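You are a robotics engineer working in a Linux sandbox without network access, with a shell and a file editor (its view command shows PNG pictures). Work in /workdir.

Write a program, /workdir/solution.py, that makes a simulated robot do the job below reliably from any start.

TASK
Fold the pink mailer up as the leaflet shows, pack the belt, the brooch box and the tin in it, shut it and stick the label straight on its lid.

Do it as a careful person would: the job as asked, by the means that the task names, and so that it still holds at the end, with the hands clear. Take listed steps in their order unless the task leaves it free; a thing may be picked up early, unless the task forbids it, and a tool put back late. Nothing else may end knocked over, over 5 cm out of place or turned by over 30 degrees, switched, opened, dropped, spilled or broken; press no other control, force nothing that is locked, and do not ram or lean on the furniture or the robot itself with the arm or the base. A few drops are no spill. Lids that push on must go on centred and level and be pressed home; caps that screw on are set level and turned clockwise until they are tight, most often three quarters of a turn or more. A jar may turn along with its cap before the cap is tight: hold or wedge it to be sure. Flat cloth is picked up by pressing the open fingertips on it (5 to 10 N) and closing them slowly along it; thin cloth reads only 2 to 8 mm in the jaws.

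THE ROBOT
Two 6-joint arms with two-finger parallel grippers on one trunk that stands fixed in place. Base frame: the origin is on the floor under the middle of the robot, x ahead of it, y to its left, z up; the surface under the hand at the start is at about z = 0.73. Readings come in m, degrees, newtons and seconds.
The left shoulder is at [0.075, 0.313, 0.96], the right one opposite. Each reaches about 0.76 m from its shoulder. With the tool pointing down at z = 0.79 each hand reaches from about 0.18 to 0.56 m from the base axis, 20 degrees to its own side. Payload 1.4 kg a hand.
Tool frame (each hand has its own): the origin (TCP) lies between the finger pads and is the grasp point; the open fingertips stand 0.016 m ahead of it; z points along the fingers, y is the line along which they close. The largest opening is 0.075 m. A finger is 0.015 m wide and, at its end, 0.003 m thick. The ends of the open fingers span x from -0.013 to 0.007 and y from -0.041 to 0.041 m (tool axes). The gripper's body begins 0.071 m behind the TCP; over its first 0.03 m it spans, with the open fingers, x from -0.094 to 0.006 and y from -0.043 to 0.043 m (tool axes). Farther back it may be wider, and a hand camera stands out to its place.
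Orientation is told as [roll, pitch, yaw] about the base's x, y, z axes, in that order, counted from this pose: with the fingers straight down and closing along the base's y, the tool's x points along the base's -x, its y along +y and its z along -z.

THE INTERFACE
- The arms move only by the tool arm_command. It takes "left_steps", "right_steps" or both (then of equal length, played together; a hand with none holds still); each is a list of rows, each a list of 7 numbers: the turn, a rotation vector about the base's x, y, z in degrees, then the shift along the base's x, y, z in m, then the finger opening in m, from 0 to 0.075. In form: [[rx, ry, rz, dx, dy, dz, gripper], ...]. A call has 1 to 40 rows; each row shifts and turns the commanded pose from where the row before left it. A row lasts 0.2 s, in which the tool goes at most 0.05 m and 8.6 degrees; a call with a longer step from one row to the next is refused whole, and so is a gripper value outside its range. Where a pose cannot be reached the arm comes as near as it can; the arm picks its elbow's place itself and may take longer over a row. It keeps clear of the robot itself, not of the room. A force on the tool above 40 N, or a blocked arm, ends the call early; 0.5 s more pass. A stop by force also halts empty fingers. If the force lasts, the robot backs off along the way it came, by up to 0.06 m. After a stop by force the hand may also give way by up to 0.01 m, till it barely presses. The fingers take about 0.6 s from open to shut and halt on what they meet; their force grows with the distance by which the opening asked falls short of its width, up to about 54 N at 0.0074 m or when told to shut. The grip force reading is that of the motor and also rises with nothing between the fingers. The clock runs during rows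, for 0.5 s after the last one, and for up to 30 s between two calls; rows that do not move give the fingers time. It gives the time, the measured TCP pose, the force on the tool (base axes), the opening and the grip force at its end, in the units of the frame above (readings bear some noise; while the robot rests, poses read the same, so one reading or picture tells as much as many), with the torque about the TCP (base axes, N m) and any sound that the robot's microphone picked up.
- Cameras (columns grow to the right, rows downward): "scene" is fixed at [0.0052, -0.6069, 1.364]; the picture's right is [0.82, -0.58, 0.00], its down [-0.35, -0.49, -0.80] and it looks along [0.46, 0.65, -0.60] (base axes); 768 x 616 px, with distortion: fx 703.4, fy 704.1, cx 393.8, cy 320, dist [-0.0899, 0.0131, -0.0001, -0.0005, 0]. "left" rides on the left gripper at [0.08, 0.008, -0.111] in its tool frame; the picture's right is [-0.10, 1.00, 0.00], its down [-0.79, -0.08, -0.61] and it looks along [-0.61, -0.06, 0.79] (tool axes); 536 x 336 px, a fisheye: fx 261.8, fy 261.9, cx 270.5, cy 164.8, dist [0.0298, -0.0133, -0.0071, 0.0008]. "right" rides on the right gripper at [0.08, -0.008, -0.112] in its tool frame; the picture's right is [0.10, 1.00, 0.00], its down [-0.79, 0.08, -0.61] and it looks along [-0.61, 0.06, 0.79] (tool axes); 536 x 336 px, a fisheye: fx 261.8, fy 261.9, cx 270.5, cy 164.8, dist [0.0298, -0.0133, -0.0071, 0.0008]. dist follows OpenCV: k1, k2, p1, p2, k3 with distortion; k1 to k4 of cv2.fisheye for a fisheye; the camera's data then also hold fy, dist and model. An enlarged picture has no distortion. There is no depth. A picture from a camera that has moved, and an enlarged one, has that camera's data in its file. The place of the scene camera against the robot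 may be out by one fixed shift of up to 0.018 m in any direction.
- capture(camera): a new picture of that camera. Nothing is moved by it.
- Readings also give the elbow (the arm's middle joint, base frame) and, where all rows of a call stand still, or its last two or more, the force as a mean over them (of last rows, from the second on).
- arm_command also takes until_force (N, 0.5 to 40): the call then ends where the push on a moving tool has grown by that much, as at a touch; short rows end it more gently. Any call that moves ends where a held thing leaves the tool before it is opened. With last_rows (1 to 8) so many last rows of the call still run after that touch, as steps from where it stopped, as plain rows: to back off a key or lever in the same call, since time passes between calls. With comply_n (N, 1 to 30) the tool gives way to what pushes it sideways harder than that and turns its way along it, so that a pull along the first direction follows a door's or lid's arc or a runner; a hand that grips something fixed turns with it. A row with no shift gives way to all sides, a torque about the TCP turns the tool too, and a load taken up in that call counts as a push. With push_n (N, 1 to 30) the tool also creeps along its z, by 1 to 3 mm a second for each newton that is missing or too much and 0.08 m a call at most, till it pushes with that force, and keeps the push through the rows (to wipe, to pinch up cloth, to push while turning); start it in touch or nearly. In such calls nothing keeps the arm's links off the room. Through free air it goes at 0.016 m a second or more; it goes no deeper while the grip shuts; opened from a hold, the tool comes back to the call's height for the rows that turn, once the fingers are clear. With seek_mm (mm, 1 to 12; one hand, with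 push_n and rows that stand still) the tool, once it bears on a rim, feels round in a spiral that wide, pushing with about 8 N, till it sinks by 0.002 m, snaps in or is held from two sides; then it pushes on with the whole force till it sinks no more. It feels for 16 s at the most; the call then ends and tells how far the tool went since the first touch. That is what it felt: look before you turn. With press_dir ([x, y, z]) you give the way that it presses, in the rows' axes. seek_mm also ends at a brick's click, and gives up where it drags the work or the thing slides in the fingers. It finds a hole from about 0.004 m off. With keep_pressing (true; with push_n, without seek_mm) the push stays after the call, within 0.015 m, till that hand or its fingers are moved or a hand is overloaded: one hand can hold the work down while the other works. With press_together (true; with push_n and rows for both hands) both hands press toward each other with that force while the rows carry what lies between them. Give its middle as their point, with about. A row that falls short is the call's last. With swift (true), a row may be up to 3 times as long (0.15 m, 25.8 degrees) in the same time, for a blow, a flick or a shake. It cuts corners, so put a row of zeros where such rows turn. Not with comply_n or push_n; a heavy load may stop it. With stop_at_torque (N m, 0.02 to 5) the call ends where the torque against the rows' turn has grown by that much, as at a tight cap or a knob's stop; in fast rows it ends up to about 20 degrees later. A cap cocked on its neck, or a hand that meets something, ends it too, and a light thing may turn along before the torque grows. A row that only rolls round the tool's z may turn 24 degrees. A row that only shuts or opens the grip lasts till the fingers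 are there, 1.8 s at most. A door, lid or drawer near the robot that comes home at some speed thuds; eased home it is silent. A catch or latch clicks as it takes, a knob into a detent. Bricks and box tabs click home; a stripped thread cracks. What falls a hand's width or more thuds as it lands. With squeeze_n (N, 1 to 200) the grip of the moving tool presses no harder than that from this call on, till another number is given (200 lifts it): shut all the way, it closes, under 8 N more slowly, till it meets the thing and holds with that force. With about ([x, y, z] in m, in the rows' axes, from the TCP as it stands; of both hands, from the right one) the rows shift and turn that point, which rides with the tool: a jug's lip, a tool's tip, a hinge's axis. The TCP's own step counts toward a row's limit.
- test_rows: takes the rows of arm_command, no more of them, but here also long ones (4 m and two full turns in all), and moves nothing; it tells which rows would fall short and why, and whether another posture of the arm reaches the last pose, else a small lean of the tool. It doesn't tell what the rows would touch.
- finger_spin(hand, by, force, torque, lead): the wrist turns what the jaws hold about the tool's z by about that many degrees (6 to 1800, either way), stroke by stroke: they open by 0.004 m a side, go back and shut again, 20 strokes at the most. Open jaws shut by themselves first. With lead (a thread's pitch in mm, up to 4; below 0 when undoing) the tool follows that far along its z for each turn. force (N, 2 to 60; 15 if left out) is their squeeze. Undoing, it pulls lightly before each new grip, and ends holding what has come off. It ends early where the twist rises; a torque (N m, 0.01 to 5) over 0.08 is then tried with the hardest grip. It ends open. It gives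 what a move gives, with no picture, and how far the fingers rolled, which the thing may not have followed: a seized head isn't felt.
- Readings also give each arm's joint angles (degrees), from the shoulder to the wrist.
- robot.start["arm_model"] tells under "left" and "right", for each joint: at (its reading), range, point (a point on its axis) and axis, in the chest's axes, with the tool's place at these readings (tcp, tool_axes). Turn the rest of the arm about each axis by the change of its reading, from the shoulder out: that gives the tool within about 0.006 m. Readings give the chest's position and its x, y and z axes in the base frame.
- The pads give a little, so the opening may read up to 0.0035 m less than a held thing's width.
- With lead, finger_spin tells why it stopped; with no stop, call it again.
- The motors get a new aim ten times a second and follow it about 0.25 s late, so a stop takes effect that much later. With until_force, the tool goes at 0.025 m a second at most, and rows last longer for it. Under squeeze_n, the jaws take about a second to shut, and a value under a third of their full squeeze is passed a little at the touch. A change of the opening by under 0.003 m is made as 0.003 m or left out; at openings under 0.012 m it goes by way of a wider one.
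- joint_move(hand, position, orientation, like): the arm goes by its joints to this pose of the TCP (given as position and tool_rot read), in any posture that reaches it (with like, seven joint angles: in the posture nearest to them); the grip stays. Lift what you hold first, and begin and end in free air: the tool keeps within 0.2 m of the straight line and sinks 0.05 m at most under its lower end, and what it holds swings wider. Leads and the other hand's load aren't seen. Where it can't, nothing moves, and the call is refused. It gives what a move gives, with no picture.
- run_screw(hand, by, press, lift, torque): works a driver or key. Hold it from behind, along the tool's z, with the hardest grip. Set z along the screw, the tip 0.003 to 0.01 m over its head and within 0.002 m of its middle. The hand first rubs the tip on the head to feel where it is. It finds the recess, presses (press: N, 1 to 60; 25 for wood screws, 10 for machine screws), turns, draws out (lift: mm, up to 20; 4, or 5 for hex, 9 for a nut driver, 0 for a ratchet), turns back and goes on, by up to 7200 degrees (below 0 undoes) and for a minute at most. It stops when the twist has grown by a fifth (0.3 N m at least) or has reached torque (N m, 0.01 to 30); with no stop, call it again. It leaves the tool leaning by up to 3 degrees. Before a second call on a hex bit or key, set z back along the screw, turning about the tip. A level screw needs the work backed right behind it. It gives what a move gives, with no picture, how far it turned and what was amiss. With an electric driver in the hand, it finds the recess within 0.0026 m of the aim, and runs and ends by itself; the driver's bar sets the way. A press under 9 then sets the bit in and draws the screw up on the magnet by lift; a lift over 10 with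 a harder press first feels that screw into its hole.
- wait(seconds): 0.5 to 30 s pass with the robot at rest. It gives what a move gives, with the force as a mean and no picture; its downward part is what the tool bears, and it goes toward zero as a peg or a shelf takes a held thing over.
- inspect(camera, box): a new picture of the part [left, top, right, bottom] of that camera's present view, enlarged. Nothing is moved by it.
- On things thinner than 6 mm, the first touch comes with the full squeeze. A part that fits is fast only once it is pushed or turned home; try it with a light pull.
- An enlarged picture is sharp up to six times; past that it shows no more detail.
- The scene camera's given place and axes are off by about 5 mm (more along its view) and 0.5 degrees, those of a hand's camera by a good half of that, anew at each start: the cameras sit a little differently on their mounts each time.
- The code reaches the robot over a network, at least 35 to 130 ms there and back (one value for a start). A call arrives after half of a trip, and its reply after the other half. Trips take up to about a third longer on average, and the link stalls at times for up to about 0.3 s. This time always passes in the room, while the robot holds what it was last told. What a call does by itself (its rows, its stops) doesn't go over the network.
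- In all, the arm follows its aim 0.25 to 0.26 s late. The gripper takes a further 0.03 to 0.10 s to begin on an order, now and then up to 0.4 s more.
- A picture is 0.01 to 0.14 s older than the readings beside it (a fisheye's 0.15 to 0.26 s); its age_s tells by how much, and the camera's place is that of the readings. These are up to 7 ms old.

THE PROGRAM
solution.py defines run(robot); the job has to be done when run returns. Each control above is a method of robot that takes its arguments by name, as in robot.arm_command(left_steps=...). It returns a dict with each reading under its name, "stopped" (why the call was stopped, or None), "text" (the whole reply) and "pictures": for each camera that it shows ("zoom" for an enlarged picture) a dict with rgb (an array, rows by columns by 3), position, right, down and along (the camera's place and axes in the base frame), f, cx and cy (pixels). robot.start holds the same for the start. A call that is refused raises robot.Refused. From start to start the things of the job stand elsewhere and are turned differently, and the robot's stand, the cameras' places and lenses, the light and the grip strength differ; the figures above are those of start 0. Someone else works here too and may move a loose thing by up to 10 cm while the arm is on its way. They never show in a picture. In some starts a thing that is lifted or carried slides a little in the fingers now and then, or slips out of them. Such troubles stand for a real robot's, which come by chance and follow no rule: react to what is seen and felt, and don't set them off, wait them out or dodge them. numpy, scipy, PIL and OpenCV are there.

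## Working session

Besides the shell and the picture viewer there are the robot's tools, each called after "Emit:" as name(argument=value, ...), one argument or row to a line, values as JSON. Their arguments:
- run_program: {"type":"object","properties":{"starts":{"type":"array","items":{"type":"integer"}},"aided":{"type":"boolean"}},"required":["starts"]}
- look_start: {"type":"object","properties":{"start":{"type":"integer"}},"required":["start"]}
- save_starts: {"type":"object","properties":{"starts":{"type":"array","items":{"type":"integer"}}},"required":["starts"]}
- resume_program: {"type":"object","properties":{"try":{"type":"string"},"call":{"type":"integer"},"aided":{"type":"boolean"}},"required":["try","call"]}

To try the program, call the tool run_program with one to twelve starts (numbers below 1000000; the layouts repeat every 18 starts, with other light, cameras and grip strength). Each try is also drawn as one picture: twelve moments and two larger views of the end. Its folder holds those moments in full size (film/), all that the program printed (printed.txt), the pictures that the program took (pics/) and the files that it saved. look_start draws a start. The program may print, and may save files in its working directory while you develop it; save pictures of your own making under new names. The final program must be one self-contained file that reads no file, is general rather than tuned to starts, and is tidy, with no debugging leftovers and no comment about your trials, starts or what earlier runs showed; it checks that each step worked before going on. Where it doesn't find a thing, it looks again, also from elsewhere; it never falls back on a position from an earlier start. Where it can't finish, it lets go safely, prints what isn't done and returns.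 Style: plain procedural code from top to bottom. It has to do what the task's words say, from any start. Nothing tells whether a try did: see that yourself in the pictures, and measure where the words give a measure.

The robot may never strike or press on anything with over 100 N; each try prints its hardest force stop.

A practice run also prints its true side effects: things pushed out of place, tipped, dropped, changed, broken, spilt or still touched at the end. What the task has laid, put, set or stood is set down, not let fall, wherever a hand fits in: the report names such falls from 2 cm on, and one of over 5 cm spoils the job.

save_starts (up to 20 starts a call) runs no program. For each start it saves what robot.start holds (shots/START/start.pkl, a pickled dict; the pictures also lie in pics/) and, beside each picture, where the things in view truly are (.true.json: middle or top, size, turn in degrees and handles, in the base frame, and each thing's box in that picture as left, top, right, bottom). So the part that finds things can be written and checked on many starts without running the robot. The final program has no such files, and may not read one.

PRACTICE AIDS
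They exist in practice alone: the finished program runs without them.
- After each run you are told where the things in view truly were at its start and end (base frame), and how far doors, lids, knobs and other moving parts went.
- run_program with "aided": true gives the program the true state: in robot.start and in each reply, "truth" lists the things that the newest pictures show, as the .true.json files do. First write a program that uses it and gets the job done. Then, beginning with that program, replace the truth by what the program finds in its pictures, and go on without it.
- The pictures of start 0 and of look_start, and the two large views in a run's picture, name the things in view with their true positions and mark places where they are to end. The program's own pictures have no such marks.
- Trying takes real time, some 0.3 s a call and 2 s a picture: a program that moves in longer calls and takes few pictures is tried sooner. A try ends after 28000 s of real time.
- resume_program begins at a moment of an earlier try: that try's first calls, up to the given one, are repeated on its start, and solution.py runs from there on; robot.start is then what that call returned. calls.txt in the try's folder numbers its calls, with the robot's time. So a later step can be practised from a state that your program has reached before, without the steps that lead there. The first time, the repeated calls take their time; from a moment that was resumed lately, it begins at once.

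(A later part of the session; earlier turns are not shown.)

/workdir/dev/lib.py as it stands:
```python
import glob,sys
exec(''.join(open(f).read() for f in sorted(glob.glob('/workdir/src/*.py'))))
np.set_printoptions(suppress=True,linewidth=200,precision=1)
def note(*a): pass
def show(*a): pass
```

```bash
cd /workdir; cat src/47_things.py; cat src/80_pack.py; cat tmp/f1.py
```

```text
# ---------------------------------------------------------------- finding the other things
# A thing is found where its colour stands out most along its outline. Colours are logarithms, which the light only shifts.

def prism(corners, step, heights, colour, yaws=(0,), lean=0.0):
    """Points round the coloured part of a thing and their outward normals; with a lean, round a sheet that leans back."""
    x, y, dx, dy = edge_samples([corners], step).T
    T = turn(lean * X_AXIS)
    return dict(points=np.c_[x, y, 0 * x + heights[0]] @ T.T, normals=np.c_[dy, -dx, 0 * x] @ T.T, height=np.ptp(heights),
                colour=colour, yaws=np.array(yaws, float), step=step)


def oblong(width, length, front=None):
    front = -length / 2 if front is None else front
    half, back = width / 2, front + length
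    return [(-half, front), (half, front), (half, back), (-half, back), (-half, front)]


def whiteness(r, g, b):
    return 1.5 * np.minimum(g, b)


SHAPES = {"belt": prism(circle(0, 0, 26, 0, 360, 25), 6, (0, 16), lambda r, g, b: 1.3 * (r - g - (r + g + b) / 6)),
          "tin": prism(circle(0, 0, 23, 0, 360, 25), 6, (0, 16), lambda r, g, b: g - np.maximum(r, b)),
          "brooch box": prism(oblong(50, 44), 6, (9, 16), lambda r, g, b: 1.3 * (b - (r + g) / 2), range(0, 180, 15)),
          "tray": prism(oblong(110, 260), 14, (0, 12), lambda r, g, b: r - b, range(0, 180, 6)),
          "label": prism(oblong(56, 76), 7, (0,), whiteness, range(-140, -39, 10)),
          "leaflet": prism(oblong(420, 297, 0), 20, (0,), whiteness, range(-115, -64, 5), 62)}
ON_PINK = {"belt": lambda r, g, b: r + g - 2 * b,
           "brooch box": lambda r, g, b: b - r,
           "label": lambda r, g, b: 1.2 * (3 * g - 2 * r)}
THINGS = {}
FEEDER_TOP = 75.5


def standing_out(views, images, shape, spots, width):
    """How well a thing shows at each of some spots (x, y, z, yaw), from 0 to 1, within a width of its outline."""
    c, s = cos(spots[:, None, 3:]), sin(spots[:, None, 3:])
    points, normals = (c * v * (1, 1, 0) + s * cross(UP, v) + v * UP for v in (shape["points"], shape["normals"]))
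    points = points + spots[:, None, :3]
    total = weight = 0
    for view, image in zip(views, images):
        rim = points + shape["height"] * UP * (dot(view["eye"] - points, normals) < 0)
        inner, outer = project(view, rim - width * normals), project(view, rim + width * normals)
        seen = (1 - sample(view["behind arms"], inner)) * (1 - sample(view["behind arms"], outer))
        total = total + (np.tanh((sample(image, inner) - sample(image, outer)) / 0.6) * seen).sum(1)
        weight = weight + seen.sum(1)
    return total / np.maximum(weight, 0.7 * len(shape["points"]) * len(views) ** 0.5)


def locate(name, views, middle, reach):
    """The foot, yaw and clearness of a thing, at the best of the places within reach of a middle."""
    shape = SHAPES[name]
    colour = ON_PINK[name] if name in ON_PINK and is_inside(middle) else shape["colour"]
    images = [colour(*view["tones"].transpose(2, 0, 1)[:3]) for view in views]
    step = shape["step"]
    xs, ys = (m + np.arange(-r, r + 1, step) for m, r in zip(middle, np.broadcast_to(reach, 2)))
    spots = np.stack(np.meshgrid(xs, ys, middle[2:], shape["yaws"]), -1).reshape(-1, 4)
    scores = np.concatenate([standing_out(views, images, shape, part, 0.8 * step)
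                             for part in np.array_split(spots, len(spots) // 2000 + 1)])
    spots = spots[np.argsort(-scores)[:12]]
    spin = np.ptp(shape["yaws"][:2]) / step
    moves = np.stack(np.meshgrid((-1, 0, 1), (-1, 0, 1), 0, (-spin, 0, spin)), -1).reshape(-1, 4)
    for size in step * 0.72 ** np.arange(2, 11):
        spots = np.unique((spots[:, None] + size * moves).reshape(-1, 4), axis=0)
        scores = standing_out(views, images, shape, spots, max(1.5 * size, 0.25 * step))
        spots = spots[np.argsort(-scores)[:3]]
    return dict(foot=spots[0, :3], yaw=spots[0, 3], clearness=scores.max())


def furnish():
    """Boxes round the things that the hands and the mailer are to keep clear of."""
    def box(name, middle, half, lean=0.0):
        R = turn(THINGS[name]["yaw"] * UP) @ turn(lean * X_AXIS)
        return THINGS[name]["foot"] + R @ vec(*middle), R, vec(*half)

    ROOM.clear()
    ROOM.update(tray=box("tray", (0, 0, 6), (55, 130, 6)), leaflet=box("leaflet", (0, 148, -40), (210, 149, 40), 62),
                feeder=box("feeder", (0, 45, -38), (60, 59, 38)))
    if THINGS["label"]["foot"][2] > MAILER["place"][2] + FEEDER_TOP - 5:
        ROOM["label"] = box("label", (0, 0, 0), (28, 38, 1))
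    ROOM.update({name: box(name, (0, 0, 8), (23, 23, 8)) for name in GOODS if not is_inside(THINGS[name]["foot"])})


def is_inside(point):
    return (np.abs(in_mailer(point)[:2]) < (82, 54)).all()


def on_ground(point):
    """The point under this one on the tray's floor, on the mailer's base or on the table."""
    in_tray = (np.abs((point - THINGS["tray"]["foot"]) @ turn(THINGS["tray"]["yaw"] * UP))[:2] < (55, 130)).all()
    return vec(*point[:2], MAILER["place"][2] + (6 if in_tray else CARD * is_inside(point)))


def spot(name, views, middle, reach):
    """Note where a thing is, if it shows clearly within reach of a middle."""
    found = locate(name, views, middle, reach) if views else dict(clearness=0)
    least = 0.55 if name == "label" else 0.2
    if name in GOODS and found["clearness"] > least:
        found = locate(name, views, on_ground(found["foot"]), 6)
    note("spot", name, len(views), *found.values(), off_truth(name, found))  #dev
    if found["clearness"] > least:
        THINGS[name] = found
    return found["clearness"] > least


def view_over(hand, point, height=250):
    out = unit((point - SHOULDER[hand]) * (1, 1, 0))
    eyes = [point + (height + up) * UP - back * out for back in (50, 110, 170, 0, 230, 290) for up in (0, 50, -40)]
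    view = view_from(hand, eyes, point)
    keep("thing", [view] if view else [])  #dev
    return [view] if view else []


def survey():
    """Find the tray and its things on the left, the label on the right, and the leaflet behind the blank."""
    edge, table = STATE["table edge"], MAILER["place"][2]
    searches = (("left", 300, {"tray": 0, **dict.fromkeys(GOODS, 6)}), ("right", -330, {"label": FEEDER_TOP}))
    ahead = []
    for hand, y, heights in searches:
        views, missing = [], list(heights)
        for dx, dy in ((0, 0), (130, -70), (-90, 90), (130, 120), (-90, -110)):
            views += view_over(hand, vec(edge + 200 + dx, y + dy * np.sign(y), table), 400)
            if len(views) > 1:
                missing = [name for name in missing
                           if not spot(name, views, vec(edge + 260, y, table + heights[name]), (260, 230))]
            if not missing:
                break
        if missing:
            raise Failed(f"the {missing[0]} was not found")
        ahead += [view_from(hand, [vec(edge + x, 0.5 * y, 1100) for x in (110, 70, 150, 30)], vec(edge + 470, -60, table + 80))]
        go_home(hand)
    if not spot("leaflet", [view for view in ahead if view], vec(edge + 460, -60, table), (100, 300)):
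        raise Failed("the leaflet was not found")
    THINGS["feeder"] = THINGS["label"]
    furnish()


def look_for(name, hand, places):
    """Find a thing anew, at the first of some places near which it shows."""
    for place in places:
        views = view_over(hand, place)
        if is_inside(place):
            place = on_mailer(0, 0, in_mailer(place)[2])
        if spot(name, views, place, 60 if is_inside(place) else 150):
            furnish()
            return
    raise Failed(f"the {name} is not to be seen")


# ---------------------------------------------------------------- packing

# Each thing's width, the tilt at which the hand clears the lid and the front wall, where it is set down, and its side.
GOODS = {"belt": dict(width=52, tilt=46, spot=(-21, 24), side=-1),
         "brooch box": dict(width=50, tilt=46, spot=(20, 24), side=1),
         "tin": dict(width=46, tilt=21, spot=(-1, -20), side=0)}
GRIP_HEIGHT = 6.0


def is_packed(name):
    """The belt and the brooch box lie in the back corners, and the tin before them, clear of the lid's flaps."""
    here, inside = THINGS[name]["foot"], on_mailer(0, 0, CARD)
    look_for(name, "left", [here, inside, (here + inside) / 2, THINGS["tray"]["foot"], here + (60, 90, 0), here - (60, 90, 0)])
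    (x, y, _), side = in_mailer(THINGS[name]["foot"]), GOODS[name]["side"]
    return is_inside(THINGS[name]["foot"]) and (side * x > 33 and y > 14 if side else abs(x) < 14 and -28 < y < -11)


def grip_pose(foot, tilt, heading, gap):
    ahead = along_mailer(cos(heading), sin(heading), 0)
    return pose(foot + GRIP_HEIGHT * UP + tilt / 12 * ahead, slanted(tilt, heading), gap)


def grips(name, foot, tilts, yaw=None, rooms=(20,)):
    """Ways down onto a thing, with some room in the jaws: onto a box by two of its faces, onto the others from any side."""
    square = name == "brooch box" and yaw is not None
    headings = yaw - MAILER["yaw"] + np.arange(0, 360, 90) if square else np.arange(0, 360, 10)
    for room, tilt in product((12,) if is_inside(foot) else rooms, tilts):
        for heading in sorted(headings, key=lambda a: abs(wrap(a - 90))):
            way = grip_pose(foot, tilt, heading, GOODS[name]["width"] + room)
            yield [shifted(way, 55 * UP), shifted(way, 20 * UP), way]


def put_work():
    puts = [grip_pose(on_mailer(*goods["spot"], CARD), goods["tilt"], 90, goods["width"]) for goods in GOODS.values()]
    return work("left", [puts + [shifted(puts[0], 85 * UP)]])


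def halfway_place(name, tilt):
    """A free place on the table where a thing can be set down as it is held, and taken again as it has to be."""
    around = outline_points()
    places = plane_grid(STATE["table edge"] + np.arange(60, 400, 30), np.arange(60, 480, 30), MAILER["place"][2]).reshape(-1, 3)
    for foot in sorted(places, key=lambda place: np.linalg.norm(place[:2] - (430, 240))):
        if min(box_gaps(foot, ROOM.values()), np.linalg.norm(around - foot, axis=1).min() - 30) > 55:
            cost, path = least_crowded("left", grips(name, foot, [tilt]))
            if cost < 40:
                return path[-1]
    raise Failed(f"there is no free place for the {name}")


def pick(name, path):
    """Go down onto a thing, making sure on the way that it is still there, and lift it."""
    hand = "left"
    enter(hand, path)
    settle(hand)
    was, across = THINGS[name], path[0]["R"][:, 1]
    if not is_inside(was["foot"]):
        view = take(hand)
        keep("thing", [view])  #dev
        if not spot(name, [view], was["foot"], 24) or np.linalg.norm(THINGS[name]["foot"] - was["foot"]) > 20:
            raise Failed(f"the {name} is not where it was")
    path = [shifted(way, (THINGS[name]["foot"] - was["foot"]) @ across * across) for way in path]
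    ARM[hand]["way_out"] = path[::-1]
    move({hand: path[1]}, speed=12)
    settle(hand)
    move({hand: path[2]}, speed=4, rest=0)
    move({hand: shifted(path[2], gap=GOODS[name]["width"], shut=0)}, rest=5, squeeze_n=20)
    snap(hand); show(hand, f"grip {read_gap(hand):.1f}")  #dev
    if not -9 < read_gap(hand) - GOODS[name]["width"] < 3:
        raise Failed(f"the {name} was not gripped squarely")
    move({hand: shifted(path[0], gap=read_gap(hand), shut=0)}, speed=10, rest=0)
    ARM[hand]["way_out"] = []
    return path[2]


def above(way):
    """Places over a pose in the mailer, away from the lid."""
    return [shifted(way, along_mailer(0, -height * 0.15 * (in_mailer(way["p"])[1] > 0), height)) for height in (24, 55, 85)]


def put(name, down):
    """Carry what the left hand holds to a pose, set it down and let go."""
    hand, width = "left", read_gap("left")
    down = dict(down, gap=width, shut=0)
    travel(hand, above(down)[-1], bulk=24)
    settle(hand)
    snap(hand); show(hand, f"over {read_gap(hand):.1f}")  #dev
    if read_gap(hand) < width - 12:
        raise Failed(f"the {name} slipped out of the fingers")
    free = pose(down["p"], down["R"], width + 7)
    ARM[hand]["way_out"] = [free, *above(free)]
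    move({hand: [*above(down)[::-1], shifted(down, 8 * UP)]}, speed=8, rest=0)
    move({hand: shifted(down, -1 * UP, force=-2 * UP)}, speed=2, push=1)
    snap(hand); show(hand, "down"); things()  #dev
    move({hand: [free, free, above(free)[0]]}, speed=6, rest=0, squeeze_n=200)
    release(hand)
    THINGS[name] = dict(THINGS[name], foot=on_ground(down["p"] - down["R"][:, 2] * (5, 5, 0)))


def push_aside(name):
    """The open hand does not fit beside a side wall, so a thing is pushed there with the shut fingers."""
    goods, (x, y, _) = GOODS[name], in_mailer(THINGS[name]["foot"])
    side = goods["side"]
    points = ((x - side * (goods["width"] / 2 + 7), min(y, 24)), (17 * side, 24), (10 * side, 24))
    behind, end, back = (grip_pose(on_mailer(*point, CARD + 1), goods["tilt"], 90, 0) for point in points)
    enter("left", [*above(behind)[::-1], behind])
    settle("left")
    move({"left": [*above(behind)[::-1], behind]}, speed=8, rest=0)
    ARM["left"]["way_out"] = [back, *above(back)]
    move({"left": [end, end, back]}, speed=4, rest=0)
    snap("left"); things()  #dev
    release("left")


def carry_in(name):
    """A thing that cannot be taken at about the tilt at which it goes into the mailer is first moved to a handier place."""
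    goods, thing = GOODS[name], THINGS[name]
    cost, path = least_crowded("left", grips(name, thing["foot"], goods["tilt"] + vec(0, -4, 4, -8, 8, -12), thing["yaw"]))
    note("room", "left", cost)  #dev
    if cost < 450:
        down = grip_pose(on_mailer(*goods["spot"], CARD), goods["tilt"], 90, 0)
    else:
        path = roomiest("left", grips(name, thing["foot"], np.r_[0:53:4, -4:-25:-4], thing["yaw"], (20, 12)))
        down = halfway_place(name, angle_of(-path[0]["R"][2, 2], -path[0]["R"][2, 0]))
    taken, width = pick(name, path), read_gap("left")
    try:
        put(name, down)
    except Failed:
        if read_gap("left") > width - 12 and not ARM["left"]["way_out"]:
            put(name, taken)
        raise


def pack(name):
    def can_be_pushed():
        x, y, _ = in_mailer(THINGS[name]["foot"])
        return is_inside(THINGS[name]["foot"]) and GOODS[name]["side"] * x > 0 and y > 8

    if make_room([put_work()], 200):
        return
    STATE["at work on"] = ("tray", *GOODS)
    ROOM.pop(name, None)
    if not can_be_pushed():
        carry_in(name)
    if can_be_pushed():
        push_aside(name)


# ---------------------------------------------------------------- the lid

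def lid_work():
    """Paths by which the right hand takes the upright lid by its edge, over its flat wing and clear of the tuck flap."""
    across, up, _ = panel_axes("lid")

    def path(pitch, y, flip):
        way = pose(on_mailer(*on_panel("lid", 63, y)), tool(-cos(pitch) * across - sin(pitch) * up, flip * up), 36)
        return [shifted(way, -82 * way["R"][:, 2]), shifted(way, -40 * way["R"][:, 2]), way]

    return work("right", [path(pitch, y, flip) for pitch, y in ((22, 146), (30, 145), (38, 143), (46, 150)) for flip in (1, -1)],
                shapes=[folded({"tuck": angle}, ("lid", "right lid wing")) for angle in (fold("tuck"), 60, 120)])


def tuck_pinches(slants):
    """Paths by which the left hand takes the tuck flap by its faces."""
    across, along, face = panel_axes("tuck")
    for slant, flip in product(slants, (1, -1)):
        z = -SIDE["left"] * sin(slant) * across - cos(slant) * along
        way = pose(on_mailer(*on_panel("tuck", SIDE["left"] * 35, 240)), tool(z, flip * cross(z, face)), 34)
        yield [shifted(way, -62 * way["R"][:, 2]), way]


def break_tuck_crease():
    """This crease is too stiff for a finger's push, so the left hand pinches the flap and turns with it."""
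    start, hinge = fold("tuck"), on_mailer(*on_panel("tuck", 0, 218.5))

    def turned(way, angle):
        return swung(way, hinge, along_mailer(angle - start, 0, 0))

    paths = ([*path, turned(path[1], 70), turned(path[0], 37)] for path in tuck_pinches((25, 35, 15, 45)))
    path = roomiest("left", paths, [folded(without=("tuck",))])[:2]
    pinch("left", path)
    grip, ARM["left"]["holding"] = ARM["left"]["aim"], False
    move({"left": [turned(grip, angle) for angle in np.linspace(start, 70, 6)]}, spin=3, rest=5)
    closeup(); show("left", f"tuck turned {read_gap('left'):.1f}")  #dev
    move({"left": [turned(grip, angle) for angle in (55, 37)]}, spin=5, rest=0)
    MAILER["folds"]["tuck"] = 37.0
    release("left", [turned(way, 37) for way in path[::-1]])


def tuck_is_folded():
    return fold("tuck") > 52


def wing_is_folded(hand):
    return fold(hand + " lid wing") > 86.5


def fold_wing(hand):
    """A wing is bent far over, so that it springs back to just beyond square."""
    name = hand + " lid wing"
    fold_flap(hand, name, (77.5 * SIDE[hand], 168), 165 if fold(name) < 70 else 170, (2.45, 1.2))


def fold_tuck_and_left_wing():
    """The tuck flap is left short of square, so that its spring will hold the lid shut."""
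    if make_room([lid_work(), shut_work()]):
        return
    pinch("right", best_path(lid_work()))
    bear("right", 10)
    look("lid")
    if not tuck_is_folded():
        break_tuck_crease()
        fold_flap("left", "tuck", (-30, 218.5), 122, (3, 3))
        look("lid", "tuck")
    if tuck_is_folded() and not wing_is_folded("left"):
        fold_wing("left")


def fold_right_wing():
    """The left hand keeps the lid upright by the folded tuck flap."""
    if make_room([lid_work(), shut_work()]):
        return
    pinch("left", roomiest("left", tuck_pinches((45, 35, 55, 25, 65)), [folded(without=("tuck",))]))
    bear("left", 5, on_mailer(*on_panel("lid", -20, 218.5)))
    look("lid")
    fold_wing("right")


def shut_path(start, tuck, swing, flip, first_tilt):
    """One finger bends the tuck flap in, the other leads the lid down behind it and presses it home.

    The spring of an upright lid holds it up between the fingers; with one that is half down the flap is pushed all the way.
    """
    upright = start < 15
    reach, x = (37, 0) if upright else (43, -15)
    hinge = on_panel("lid", x, 115)

    def ray(angle):
        return vec(0, -sin(angle), cos(angle))

    def way(behind, tilt, gap, force, drive):
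        R = tool(cos(swing) * ray(180 + tilt) - sin(swing) * X_AXIS, flip * X_AXIS)
        middle = on_mailer(*(behind + gap / 2 * ray(90 + tilt)))
        return dict(pose(middle, R, gap, along_mailer(0, *force)), drive=along_mailer(*drive))

    def both(lid, tuck, force=(0, 0), drive=(0, 0, 0), wider=0.0, rise=0.0):
        corner, tilt = hinge + 103.5 * ray(lid), np.interp(lid, (0, 60), (first_tilt, 30))
        ahead = corner + reach * ray(lid + tuck) + CARD / 2 * ray(lid + tuck - 90)
        line, back = ray(90 + tilt), ray(lid - 90)
        gap = wider + (CARD / 2 - (ahead - corner) @ back) / (-line @ back)
        return way(ahead - gap * line + rise * UP, tilt, gap, force, drive)

    def bending(lid, tuck, wider):
        """A push toward the lid's crease bends the tuck flap and leaves the lid as it is."""
        inward = -unit(103.5 * ray(lid) + reach * ray(lid + tuck))
        push = tuck / 50 * inward + 0.04 * (lid - start) * ray(lid + 90)
        return both(lid, tuck, (0.3, -4.5) if upright else push[1:], inward, wider)

    def leading(lid):
        if not upright:
            return bending(lid, np.interp(lid, (50, 69), (128, 118)), 3)
        force = (-np.interp(lid, (15, 40), (2, 0)), np.interp(lid, (15, 45), (-4.5, -2.5)))
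        return both(lid, np.interp(lid, (0, 60), (122, 114)), force, ray(lid + 90))

    def one(lid, tilt, gap, force=3.5):
        return way(hinge + 72 * ray(lid) + CARD / 2 * ray(lid - 90), tilt, gap, (0, -force), ray(lid + 90))

    if upright:
        bends, lids, gap = ((90, 6), (105, 5), (122, 0)), (10, 20, 30, 40, 50, 58, 64, 69), 44
    else:
        bends, lids, gap = ((78, 8), (92, 8), (105, 7), (117, 6), (128, 5)), (30, 40, 50, 58, 65), 51
    return [both(start, tuck, wider=10, rise=35), both(start, tuck, wider=10, rise=6), both(start, tuck, wider=8),
            *(bending(start, *bend) for bend in bends), *(leading(lid) for lid in lids if lid > start + 3),
            one(71, 15, gap), one(74, 0, gap + 6), one(76, 0, 62), one(82, 0, 62), one(90, 0, 62), one(90, 0, 62, 9)]


def lid_is_shut():
    return fold("lid") + fold("back wall") > 174


def shut_work(start=0.0, tuck=68.0):
    swings = (0, 15, 30) if start < 15 else (25, 12, 0)
    return work("right", [shut_path(start, tuck, swing, flip, tilt) for tilt, swing, flip in product((-14, -6), swings, (1, -1))])


def keep_up(path, prop=None, most=4.0):
    """The right hand follows waypoints, and pushes the harder the more it lags. The left one, as a prop, pushes back."""
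    extra, backward = 0.0, along_mailer(0, 1, 0)
    for way in path:
        for _ in range(3):
            force = way["force"] + extra * way["drive"]
            brace = {"left": shifted(prop, force=-1.2 * max(force @ backward, 0) * backward)} if prop else {}
            move({"right": shifted(way, force=force), **brace}, speed=7, push=2)
            lag = (way["p"] - true_pose("right")[0]) @ way["drive"]
            closeup(); show("right", f"lid {read_gap('right'):.1f} lag {lag:.1f} extra {extra:.1f}")  #dev
            if prop: show("left", "lid prop")  #dev
            last, extra = extra, float(np.clip(extra + 0.6 * lag / softness("right", way["drive"]), 0, most))
            if lag < 4 or last == most:
                break
        if lag > 18:
            raise Failed("the lid does not go down")


def stop_front_wall(beside):
    """The left fingers stand on the table before the mailer, if they have room, so that it cannot slide forward."""
    entry, spots = along_mailer(0, -20, 22), [(x, -61.5, 0) for x in (-25, -40, -55, -70)]
    stop = holding_pose("left", spots, beside, [{"lid": 45, "tuck": 120}], 10, (0,), entry, 60)
    if stop:
        press_on("left", stop, 10, entry)


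def prop_back_wall(beside):
    """The left fingertips touch the top of the back wall, so that the mailer can neither slide nor tip backward."""
    def at(x, away=0):
        return knot((x, 55.5 + away, 51 + away), -Y_AXIS, only=POINTING[:, 1] < -0.15)

    x = min((-20, -32, -45), key=lambda x: min(knot_costs("left", at(x), beside)[1], default=np.inf) - 4 * x)
    path = plan("left", [at(x, 20), at(x, 8), at(x)], beside)
    enter("left", path)
    move({"left": path[1]}, speed=8)
    settle("left")
    move({"left": path[2]}, speed=3)
    return path[2]


def shut_lid():
    """The lid may be upright, or half down with its tuck flap outside, or only need pressing home."""
    start, prop = np.clip(fold("lid") - 3, 0, 55), None
    if start < 15 and make_room([shut_work(), label_work()]):
        return
    path = best_path(shut_work(start, fold("tuck")))
    if start < 15:
        stop_front_wall(path[-2::-2])
    elif fold("lid") < 61:
        prop = prop_back_wall(path[-2::-2])
    else:
        path = [slack(path[-4], rise) for rise in (65, 35, 22)] + path[-4:]
    enter("right", path)
    move({"right": path[1]}, speed=8)
    settle("right")
    move({"right": path[2]}, speed=7, rest=0)
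    keep_up(path[3:-1], prop)
    release("left")
    go_home("left")
    move({"right": path[-1]}, push=2)
    closeup(); show("right", "lid end")  #dev
    release("right", [slack(path[-1]), slack(path[-1], 115)])
    MAILER["folds"].update({"lid": 90.0, "tuck": 90.0})


# ---------------------------------------------------------------- the label

LABEL_SPOT, LID_TOP = 23.0, 62.5
LABEL_FREE = 60.0       # how much of the label hangs from the fingertips
SHUT = dict.fromkeys(("lid", "tuck", "left lid wing", "right lid wing"), 90.0)


def label_is_on():
    x, y, z = in_mailer(THINGS["label"]["foot"])
    return abs(x - LABEL_SPOT) < 25 and abs(y) < 16 and abs(z - LID_TOP) < 8


def label_axes(yaw, pitch, swing, flip):
    """Tool axes with the jaws' plane sloping down along a label."""
    T = turn(yaw * UP) @ turn(-pitch * X_AXIS)
    z = T @ vec(-sin(swing), cos(swing), 0)
    return axes(z, flip * cross(z, T[:, 2]))


def label_pick(swing, flip):
    """(cost, path) onto the label's free end; the flatter the fingers lie, the less they bend it."""
    label = THINGS["label"]
    T, choices = turn(label["yaw"] * UP), []
    for pitch in (32, 40, 48, 56):
        R = label_axes(label["yaw"], pitch, swing, flip)
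        way = pose(label["foot"] + T @ vec(0, 38 - LABEL_FREE, 3), R, 26 + (pitch - 32) / 2)
        path = [shifted(way, T @ vec(0, -35, -4)), shifted(way, -4 * UP), way, shifted(way, 62 * UP, gap=0.0)]
        cost = least_crowded("right", [path], [folded(SHUT)], [])[0]
        choices.append((cost + 0.6 * (pitch - 32) ** 2 + 0.04 * swing ** 2, path))
    return min(choices, key=lambda choice: choice[0])


def label_work():
    """Paths that take the label, bring its far end and then all of it down on the lid, and back out from under it."""
    paths, costs = [], []
    furnish()
    STATE["at work on"] = ("feeder",)
    ROOM.pop("label", None)
    takings = {(swing, flip): label_pick(swing, flip) for swing in (0, 15, -15, 30, -30, 45, -45) for flip in (1, -1)}
    STATE["at work on"] = ()
    furnish()
    for (swing, flip), (cost, taking) in takings.items():
        for pitch in (32, 40, 48, 56) if np.isfinite(cost) else ():
            R = label_axes(MAILER["yaw"], pitch, swing, flip)
            path = [pose(on_mailer(LABEL_SPOT - 1, 36 - (LABEL_FREE - 1) * cos(a), LID_TOP + (LABEL_FREE - 1) * sin(a)), R)
                    for a in np.linspace(pitch + 4, 8, 5)]
            paths.append(path + [shifted(path[-1], along_mailer(0, -30, 3), gap=10.0, taking=taking)])
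            costs.append(cost + 0.4 * (pitch - 32) ** 2)
    if not paths:
        raise Failed("the label is out of reach")
    return work("right", paths, shapes=[folded(SHUT)], tolls=np.array(costs) - min(costs))


def take_label(path):
    """Pinch the label's free end and lift it off its feeder."""
    ready, under, grip, lifted = path
    STATE["at work on"] = ("feeder", "label")
    enter("right", [ready, under, grip])
    settle("right")
    snap("right")  #dev
    move({"right": [under, grip]}, speed=5)
    settle("right")
    move({"right": shifted(grip, gap=0.0)}, rest=4, squeeze_n=200)
    snap("right"); lab("shut")  #dev
    ARM["right"]["way_out"] = []
    move({"right": lifted}, speed=3)
    snap("right"); lab("lifted")  #dev
    if locate("label", [take("right")], THINGS["label"]["foot"], 7)["clearness"] > 0.7:
        raise Failed("the label stayed on its feeder")
    del ROOM["label"]


def hold_label(beside):
    hold("left", [(LABEL_SPOT, 22, LID_TOP)], beside, [], 6, (24, 0))


def lay_label(lay, out):
    """The label's far end comes down first; the left hand holds that, if it has room, while the right one lets go."""
    travel("right", shifted(lay[0], 25 * UP), bulk=10)
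    settle("right")
    snap("right"); closeup(130); lab("over")  #dev
    move({"right": lay}, speed=3)
    free = shifted(lay[-1], 3 * UP, gap=10.0)
    away = [shifted(out, along_mailer(*step)) for step in ((0, -8, 30), (70, -8, 55), (140, 0, 80))]
    if not attempt(hold_label, [free, out, *away]):
        release("left")
        go_home("left")
    move({"right": free}, rest=3)
    move({"right": out}, speed=2, rest=0)
    move({"right": away}, rest=0)
    go_home("right")


def press_label():
    """The left hand presses the label on from end to end."""
    if not ARM["left"]["holding"]:
        hold_label([ARM["right"]["aim"]])
    first = ARM["left"]["aim"]
    for y in (8, -6, -20, -32, 33):
        way, last = shifted(first, along_mailer(0, y - 22, 0)), ARM["left"]["aim"]
        move({"left": [slack(last), slack(last, 7), slack(way, 7)]}, speed=6, rest=0)
        ARM["left"]["way_out"] = [slack(way), slack(way, 8), slack(way, 25)]
        land("left", way)
    release("left")
    closeup(130); lab("end")  #dev


def stick_label():
    if not STATE["label laid"]:
        look_for("label", "right", [THINGS["feeder"]["foot"]] * 2)
        THINGS["feeder"] = THINGS["label"]
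        job = label_work()
        place, yaw, _ = find_place([[job]], toll=400)
        if not is_here(place, yaw):
            return drag(place, yaw, (62, 45), LID_TOP)
        *lay, out = best_path(job)
        take_label(out["taking"])
        lay_label(lay, out)
        STATE["label laid"] = True
    press_label()
    look_for("label", "left", [on_mailer(LABEL_SPOT, 0, LID_TOP)] * 2)
exec(open('/workdir/dev/st.py').read())
import json
load('104_start1016',1551)
def report(*a): pass
def mk(name):
    hand=name.split('_')[1]; d='/workdir/runs/103_start1016/pics/'+name
    view=dict(json.load(open(d+'.json')),camera=hand,rgb=cv2.imread(d+'.png')[...,::-1].copy())
    eye,ax=given_pose(view); place,cax=ARM[hand]['camera']
    R=ax@cax.T; p=eye-R@place; q=inverse(hand,p,R)[0]
    view.update(q=q,load=0.0,gap=75,mounted=(place,cax)); view['eye'],view['axes']=camera_pose(view)
    view['arms']={hand:pose(*forward(hand,q+joint_error(hand,q))[:2],75),other(hand):home(other(hand))}
    add_features(view); return view
sets=[(1422,1425,1428,1433,1436,1439),(1525,1528,1531,1536,1539,1542),(1632,1635,1638,1643,1646,1650),(1714,1717,1720,1725,1728,1731),(1795,1798,1801,1806,1809,1812)]
for i,s in enumerate(sets):
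    vs=[mk(f"{n}_{'left' if k<3 else 'right'}") for k,n in enumerate(s)]
    if i>=2: MAILER['folds'].update(lid=50.,tuck=60.)
    ok=fit_mailer(vs,['lid','tuck','left lid wing','right lid wing'])
    print(s[0],ok,MAILER['place'],round(MAILER['yaw'],1),{k:round(fold(k)) for k in('lid','tuck','left lid wing','right lid wing')},flush=True)
```

```bash
cd /workdir; ls runs/109_start1027/pics | grep png | sed 's/.png//' | sort -n | tr '\n' ' ' | tail -c 900; echo; grep -n "capture" runs/109_start1027/calls.txt | tail -60 | cut -c1-120; cat dev/st.py; ls runs | tail -30
```

```text
t 481_left 484_left 489_right 493_right 496_right 526_right 529_right 532_right 624_left 627_left 630_left 635_right 638_right 641_right 673_left 676_left 679_left 772_left 775_left 779_left 784_right 787_right 790_right 817_left 821_left 824_left 878_left 881_left 884_left 889_right 892_right 896_right 919_right 924_right 927_right 982_left 985_left 988_left 993_right 996_right 999_right 1004_left 1015_left 1022_left 1025_left 1029_left 1034_right 1037_right 1040_right 1045_left 1056_left 1063_left 1066_left 1069_left 1074_right 1078_right 1081_right 1086_left 1093_left 1100_left 1103_left 1106_left 1111_right 1114_right 1117_right 1122_left 1130_left 1137_left 1140_left 1143_left 1148_right 1151_right 1154_right 1159_left 1164_left 1171_left 1174_left 1177_left 1183_right 1186_right 1189_right 1194_left 1205_left 1212_left 1215_left 1218_left 1223_right 1226_right 1229_right 1234_left 
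839:839 1055.6 s capture
842:842 1061.7 s capture
865:865 1090.2 s capture
870:870 1100.4 s capture
873:873 1107.0 s capture
926:926 1178.0 s capture
929:929 1181.6 s capture
932:932 1187.7 s capture
937:937 1196.7 s capture
940:940 1200.2 s capture
943:943 1206.3 s capture
948:948 1216.5 s capture
959:959 1223.8 s capture
966:966 1232.2 s capture
969:969 1235.7 s capture
972:972 1241.8 s capture
977:977 1251.0 s capture
980:980 1254.5 s capture
983:983 1260.6 s capture
988:988 1271.2 s capture
999:999 1278.7 s capture
1006:1006 1287.2 s capture
1009:1009 1290.7 s capture
1012:1012 1295.0 s capture
1017:1017 1304.0 s capture
1020:1020 1307.5 s capture
1023:1023 1312.0 s capture
1028:1028 1322.8 s capture
1035:1035 1328.6 s capture
1042:1042 1337.1 s capture
1045:1045 1340.6 s capture
1048:1048 1344.9 s capture
1053:1053 1354.0 s capture
1056:1056 1357.5 s capture
1059:1059 1362.0 s capture
1064:1064 1372.7 s capture
1071:1071 1378.5 s capture
1078:1078 1387.0 s capture
1081:1081 1390.5 s capture
1084:1084 1394.7 s capture
1089:1089 1403.8 s capture
1092:1092 1407.3 s capture
1095:1095 1411.8 s capture
1100:1100 1422.5 s capture
1105:1105 1427.4 s capture
1112:1112 1435.8 s capture
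1115:1115 1439.3 s capture
1118:1118 1443.6 s capture
1123:1123 1452.6 s capture
1126:1126 1456.0 s capture
1129:1129 1460.5 s capture
1134:1134 1471.0 s capture
1145:1145 1478.4 s capture
1152:1152 1486.8 s capture
1155:1155 1490.3 s capture
1158:1158 1494.6 s capture
1163:1163 1503.6 s capture
1166:1166 1507.1 s capture
1169:1169 1511.6 s capture
1174:1174 1522.4 s capture
import pickle,glob
exec(open('/workdir/dev/lib.py').read()); exec(open('/workdir/dev/explain.py').read())
def load(run,call):
    S=pickle.load(open(glob.glob(f'/workdir/runs/{run}*')[0]+f'/state_{call}.pkl','rb'))
    for k,v in S['g'].items():
        if k in globals(): globals()[k].clear(); globals()[k].update(v)
103_start1007
103_start1008
103_start1009
103_start1010
103_start1011
103_start1012
103_start1013
103_start1014
103_start1015
103_start1016
103_start1017
103_start1018
104_start1010
104_start1016
105_start1016
106_start1016
107_start1016
108_start1016
109_start1019
109_start1020
109_start1021
109_start1022
109_start1023
109_start1024
109_start1025
109_start1026
109_start1027
109_start1028
109_start1029
109_start1034
```

```bash
cd /workdir; cat src/40_vision.py | sed -n 1,220p; cat src/9*.py
```

```text
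# ---------------------------------------------------------------- pictures

def camera_pose(view):
    """Where a hand's camera truly was, by the present calibration."""
    hand, q = view["camera"], view["q"]
    p, R = forward(hand, q + joint_error(hand, q, view["load"]))[:2]
    mount = ARM[hand]["mount"]
    return p + R @ (view["mounted"][0] + mount[:3]), R @ turn(mount[3:]) @ view["mounted"][1]


def take(hand):
    """A hand's picture with its features. If it is washed out, an enlarged one is taken, which is exposed less."""
    view = dict(STATE["robot"].capture(camera=hand)["pictures"][hand], camera=hand)
    if (view["rgb"].min(2) > 250).mean() > 0.25:
        view = dict(STATE["robot"].inspect(camera=hand, box=[85, 0, 455, 200])["pictures"]["zoom"], camera=hand)
    (eye, camera_axes), (p, R) = given_pose(view), read_pose(hand)
    view.update(q=read_joints(hand), load=ARM[hand]["load"], gap=read_gap(hand), mounted=(R.T @ (eye - p), R.T @ camera_axes))
    view["eye"], view["axes"] = camera_pose(view)
    view["arms"] = {arm: pose(*true_pose(arm), read_gap(arm)) for arm in HANDS}
    add_features(view)
    return view


def arm_mask(view):
    """Where the arms, the gripper that carries the camera too, or the picture's border may hide something."""
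    mask = np.ones(view["rgb"].shape[:2], np.uint8)
    mask[3:-3, 3:-3] = 0
    if view.get("model") == "fisheye":
        rows, columns = np.indices(mask.shape)
        mask[np.hypot(columns - view["cx"], rows - view["cy"]) > 1.03 * view["f"]] = 1
    spokes = np.array([np.eye(3), -np.eye(3)]).reshape(6, 3)
    spokes = unit(np.vstack([spokes, spokes + np.roll(spokes, 1, 0), spokes + np.roll(spokes, 2, 0)]))
    for hand, way in view["arms"].items():
        own = hand == view["camera"]
        pixels = project(view, arm_balls(hand, way)[:, None] + (RADII + (2 if own else 7))[:, None, None] * spokes)
        parts = [np.flatnonzero((GRIPPER[:, 4] == finger) & (GRIPPER[:, 2] > -110)) for finger in (1, -1, 0)]
        for part in parts + ([] if own else [[i - 1, i] for i in range(parts[2][-1] + 1, len(RADII))]):
            corners = pixels[part].reshape(-1, 2)
            corners = corners[np.abs(corners - (view["cx"], view["cy"])).max(1) < 2 * view["f"]]
            if len(corners):
                cv2.fillConvexPoly(mask, cv2.convexHull(corners.astype(np.int32)), 1)
    return mask.astype(np.float32)


def pinkness(tones):
    return (tones[..., 0] + tones[..., 2]) / 2 - tones[..., 1]


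def add_features(view):
    """'pink' is high on the card; 'hidden' marks the border and what is as dark as a gripper; 'tones' are logarithms.

    'glare' marks what is so bright that card cannot be told from paper.
    """
    rgb = view["rgb"].astype(np.float32)
    pink = cv2.GaussianBlur((rgb[..., 0] + rgb[..., 2]) / 2 - 0.8 * rgb[..., 1], (0, 0), 0.8)
    light = cv2.GaussianBlur(rgb.mean(2), (0, 0), 1.5)
    hue = cv2.GaussianBlur((rgb[..., 0] + rgb[..., 2]) / 2 - rgb[..., 1], (0, 0), 2)
    dark = (light < 0.5 * np.median(light[hue >= np.percentile(hue, 96)])).astype(np.uint8)
    hidden = cv2.dilate(cv2.morphologyEx(dark, cv2.MORPH_OPEN, np.ones((7, 7))), np.ones((9, 9)))
    hidden[:2] = hidden[-2:] = hidden[:, :2] = hidden[:, -2:] = 1
    view.update({"pink": pink, "hidden": hidden.astype(np.float32), "behind arms": arm_mask(view)})
    tones = view["tones"] = np.dstack([np.log(cv2.GaussianBlur(rgb, (0, 0), 0.8) + 8), view["behind arms"]])
    greys = (np.abs(pinkness(tones) + 0.025) < 0.055) & (view["behind arms"] == 0)
    tones[..., 1] += np.median(np.append(pinkness(tones)[greys], 0))
    red = cv2.GaussianBlur(rgb[..., 0], (0, 0), 1.5)
    view["glare"] = ((red > 0.9 * np.percentile(red, 99.5)) & (pinkness(tones) <= 0.045)).astype(np.float32)
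    card = (pinkness(tones) > 0.045) | (view["glare"] + view["behind arms"] > 0)
    card = cv2.morphologyEx(card.astype(np.uint8), cv2.MORPH_OPEN, np.ones((3, 3)))
    view["off card"] = cv2.distanceTransform(1 - card, cv2.DIST_L2, 3)


def project(view, points, eye=None, camera_axes=None):
    """Pixels of points; far outside the picture for those that the lens cannot see."""
    q = (points - (view["eye"] if eye is None else eye)) @ (view["axes"] if camera_axes is None else camera_axes)
    radius = np.hypot(q[..., 0], q[..., 1]) + 1e-9
    angle = np.arctan2(radius, q[..., 2])
    k = view.get("dist", np.zeros(5))
    if view.get("model") == "fisheye":
        seen, t = angle < 1.25, angle
        scale = t * (1 + k[0] * t ** 2 + k[1] * t ** 4 + k[2] * t ** 6 + k[3] * t ** 8) / radius
    else:
        seen, t = angle < 0.9, np.tan(angle)
        scale = t * (1 + k[0] * t ** 2 + k[1] * t ** 4 + k[4] * t ** 6) / radius
    scale = np.where(seen, scale, 5 / radius)
    return np.stack([view["f"] * scale * q[..., 0] + view["cx"],
                     view.get("fy", view["f"]) * scale * q[..., 1] + view["cy"]], -1)


def sample(image, pixels):
    flat = pixels.reshape(len(pixels), -1, 2).astype(np.float32)
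    values = cv2.remap(image, flat[..., 0], flat[..., 1], cv2.INTER_LINEAR, borderMode=cv2.BORDER_REPLICATE)
    return values.reshape(pixels.shape[:-1] + image.shape[2:])


def plane_grid(xs, ys, z):
    x, y = np.meshgrid(xs, ys, indexing="ij")
    return np.stack([x, y, np.full_like(x, z, dtype=float)], -1)


# ---------------------------------------------------------------- finding the flat blank

def search_blank(view):
    """(score, place, yaw) of the flat blank, to a few centimetres."""
    cell = 5.0
    grid = plane_grid(np.arange(0, 900, cell), np.arange(-650, 550, cell), MAILER["place"][2])
    pixels = project(view, grid)
    rgb = sample(view["rgb"], pixels).astype(np.float32)
    seen = (sample(view["hidden"], pixels) < 0.5).astype(np.float32)
    pink = ((rgb[..., 0] + rgb[..., 2]) / 2 - rgb[..., 1]) / (rgb.mean(2) + 20)
    pink = np.clip(pink - np.percentile(pink[seen > 0], 35), 0, 0.07) * seen
    best = (0.0, MAILER["place"], MAILER["yaw"])
    for yaw in np.arange(-150.0, -29, 4):
        inside = np.zeros((131, 131), np.float32)
        for panel in PANELS.values():
            corners = panel["outline"] @ turn(yaw * UP)[:2, :2].T / cell + 65
            cv2.fillPoly(inside, [np.round(corners[:, ::-1]).astype(np.int32)], 1)
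        around = cv2.dilate(inside, np.ones((13, 13))) - inside
        sums = [cv2.filter2D(image, -1, mask, borderType=cv2.BORDER_CONSTANT)
                for mask in (inside, around) for image in (pink, seen)]
        score = (sums[0] / (sums[1] + 50) - sums[2] / (sums[3] + 50)) * np.sqrt(np.abs(sums[1] * sums[3]))
        at = np.unravel_index(score.argmax(), score.shape)
        if score[at] > best[0]:
            best = (float(score[at]), grid[at], yaw)
    return best


def cut_edges(mailer, eye):
    """Points on the cut edges that the eye sees, steps along and out from them, and which have no card behind."""
    frames = panel_frames(mailer)
    points, along, out, slots = [], [], [], []
    for name, (R, t) in frames.items():
        cuts = PANELS[name]["cuts"]
        face = np.sign((eye - t) @ R[:, 2]) * CARD / 2 * R[:, 2]
        points.append(cuts[:, :2] @ R[:, :2].T + t + face)
        along.append(cuts[:, 2:] @ R[:, :2].T)
        out.append((cuts[:, :1:-1] * (1, -1)) @ R[:, :2].T)
        slots += [name == "base"] * len(cuts)
    points, along, out = np.vstack(points), np.vstack(along), np.vstack(out)
    seen = first_hit(frames, eye, points - 0.3 * out) > 0.99
    free = np.isinf(first_hit(frames, eye, points + 4 * out)) | slots
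    return points[seen], along[seen], out[seen], free[seen]


def edge_pixels(view, points, along, out, eye=None, camera_axes=None):
    """Pixels of edge points and the edges' outward normals in the picture."""
    pixels, ahead, beside = (project(view, points + step, eye, camera_axes) for step in (0, along, out))
    normals = unit((ahead - pixels)[..., ::-1] * (1, -1) + 1e-9)
    return pixels, normals * np.where(dot(beside - pixels, normals) < 0, -1, 1)


def nearest_drop(view, pixels, normals, reach):
    """Along each normal, how far off the picture's pink falls most steeply, and by how much."""
    steps = np.arange(-reach - 1, reach + 1.1, 0.5)
    line = pixels[:, None] + steps[:, None] * normals[:, None]
    profile = np.mean([sample(view["pink"], line + k * normals[:, None, ::-1] * (1, -1)) for k in (-1, 0, 1)], 0)
    steps = steps[2:-2]
    drop = (profile[:, :-4] - profile[:, 4:]) * (1 - sample(view["hidden"], line[:, 2:-2]))
    best = np.clip((drop * np.exp(-0.5 * (steps / reach) ** 2)).argmax(1), 1, len(steps) - 2)
    before, peak, after = (drop[np.arange(len(best)), best + k] for k in (-1, 0, 1))
    shift = 0.25 * np.clip((before - after) / np.minimum(before - 2 * peak + after, -1e-6), -2, 2)
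    return steps[best] + shift, peak * (sample(view["hidden"], pixels) < 0.1)


def locate_camera(view, doubt):
    """Fit the camera's pose to the flat blank's edges. Gives (eye, axes, covariance), or None."""
    eye, camera_axes = view["eye"], view["axes"]
    points, along, out, free = cut_edges(MAILER, eye)
    soft = cv2.GaussianBlur(view["pink"], (0, 0), 3)

    def contrast(swing):
        pixels, normals = edge_pixels(view, points[free], along[free], out[free], eye, camera_axes @ turn(swing))
        a, b = pixels - 4 * normals, pixels + 4 * normals
        return ((sample(soft, a) - sample(soft, b)) * (1 - sample(view["hidden"], a)) * (1 - sample(view["hidden"], b))).sum()

    swings = np.arange(-doubt, doubt + 0.1, 1.5)
    camera_axes = camera_axes @ turn(max(((a, b, c) for a in swings for b in swings for c in swings[::2]), key=contrast))
    prior = np.diag(4 / vec(12, 12, 12, 3, 3, 3) ** 2)
    for reach in (12, 8, 5, 3, 3):
        pixels, normals = edge_pixels(view, points, along, out, eye, camera_axes)
        shift, drop = nearest_drop(view, pixels, normals, reach)
        if (drop > 0).sum() < 80:
            return None
        use = (drop > max(1.5, 0.25 * np.percentile(drop[drop > 0], 85))) & (free | (reach <= 3))
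        found = (pixels + shift[:, None] * normals)[use]

        def misses(x):
            return ((project(view, points[use], eye + x[:3], turn(x[3:]) @ camera_axes) - found) * normals[use]).sum(1)

        for _ in range(4):
            miss = misses(np.zeros(6))
            slope = np.array([(misses(0.01 * e) - miss) / 0.01 for e in np.eye(6)]).T
            weighted = slope / (1 + (miss / max(0.5, reach / 5)) ** 2)[:, None]
            information = weighted.T @ slope + prior
            x = -np.linalg.solve(information, weighted.T @ miss + prior @ np.r_[eye - view["eye"], 0, 0, 0])
            eye, camera_axes = eye + x[:3], turn(x[3:]) @ camera_axes
    if (np.abs(miss) < 1).sum() < max(90, 0.72 * len(miss)):
        return None
    return eye, camera_axes, 2 * np.linalg.inv(information)


def fingertip_corner(view, side):
    """The corner of a fingertip that the hand's own camera sees against what lies ahead, in tool axes."""
    return vec(4.3, side * (view["gap"] / 2 + 2.0), 0)


def find_fingertip(view, side):
    """Pixel of an open fingertip, if it stands out against a light ground."""
    u, v = np.round(project(view, fingertip_corner(view, side), *view["mounted"])).astype(int)
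    patch = view["rgb"][v - 20:v + 20, u - 24:u + 24].astype(np.float32).mean(2)
    patch = cv2.resize(patch, None, fx=4, fy=4, interpolation=cv2.INTER_CUBIC)
    finger, ground = np.percentile(patch[-24:], 8), np.median(patch[:60])
    if ground < 1.8 * finger or np.percentile(patch[:24], 2) < 0.7 * ground:
        return None
    dark = cv2.morphologyEx((patch < (finger + ground) / 2).astype(np.uint8), cv2.MORPH_OPEN, np.ones((9, 9)))
    parts = cv2.connectedComponents(dark)[1]
    rows, columns = np.nonzero(parts == np.bincount(parts[-1], dark[-1]).argmax())
    top = columns[rows < rows.min() + 12]
    off = vec((top.mean() - 1.5) / 4 - 24, (rows.min() - 2) / 4 - 20)


# ---------------------------------------------------------------- the job

def repeat(step, is_done, panels, tries):
    """Work at a step, look at what came of it, and go on till it is done."""
    STATE.update(drags=0, caution=0)
    for _ in range(tries):
        if is_done():
            return
        attempt(step)
        if not attempt(withdraw):
            withdraw()
        look(*panels)
    if not is_done():
        raise Failed("it did not work in several tries")


def get_ready():
    """finding the things"""
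    views = calibrate()
    survey()
    calibrate_heights(views)


def do_front_wall():
    """folding the front wall"""
    repeat(raise_front_wall, lambda: fold("front wall") > 77, ["front wall"], 8)


def do_back_wall():
    """folding the back wall"""
    repeat(raise_back_wall, lambda: fold("back wall") > 70, ["front wall", "back wall", "lid"], 7)


def do_right_ears():
    """folding the right ears"""
    repeat(lambda: fold_ears("right"), lambda: ears_are_in("right"), ["front wall", "back wall", *ears("right")], 5)


def do_left_ears():
    """folding the left ears"""
    repeat(lambda: fold_ears("left"), lambda: ears_are_in("left"), ["front wall", "back wall", *ears("left")], 5)


def do_left_side():
    """rolling and locking the left side"""
    repeat(fold_left_side, lambda: side_is_locked("left"), ["back wall", "left back ear", *side_panels("left")], 5)
    note_locked("left")


def do_right_side():
    """rolling and locking the right side"""
    repeat(fold_right_side, lambda: side_is_locked("right"), side_panels("right"), 4)
    note_locked("right")


def do_packing():
    """packing the belt, the brooch box and the tin"""
    for name in GOODS:
        if not attempt(repeat, lambda: pack(name), lambda: is_packed(name), ["lid"], 6) and not is_inside(THINGS[name]["foot"]):
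            raise Failed(f"the {name} is not in the mailer")
    withdraw()


def do_left_flaps():
    """folding the tuck flap and the lid's left wing"""
    repeat(fold_tuck_and_left_wing, lambda: tuck_is_folded() and wing_is_folded("left"), ["lid", "tuck", "left lid wing"], 5)


def do_right_wing():
    """folding the lid's right wing"""
    repeat(fold_right_wing, lambda: wing_is_folded("right"), ["lid", "tuck", "right lid wing"], 5)


def do_lid():
    """shutting the lid"""
    repeat(shut_lid, lid_is_shut, ["lid", "tuck"], 5)


def do_label():
    """sticking the label on"""
    repeat(stick_label, label_is_on, [], 4)


STEPS = [get_ready, do_front_wall, do_back_wall, do_right_ears, do_left_ears, do_left_side, do_right_side, do_packing,
         do_left_flaps, do_right_wing, do_lid, do_label]


def run(robot):
    start_arms(robot)
    steps = list(STEPS)
    try:
        while steps:
            steps[0]()
            steps.pop(0)
    except Exception as trouble:
        print("Giving up:", trouble)
    attempt(withdraw)
    if steps:
        print("Not done:", "; ".join(step.__doc__ for step in steps))
    else:
        print("The mailer is folded, packed, shut and labelled.")
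```

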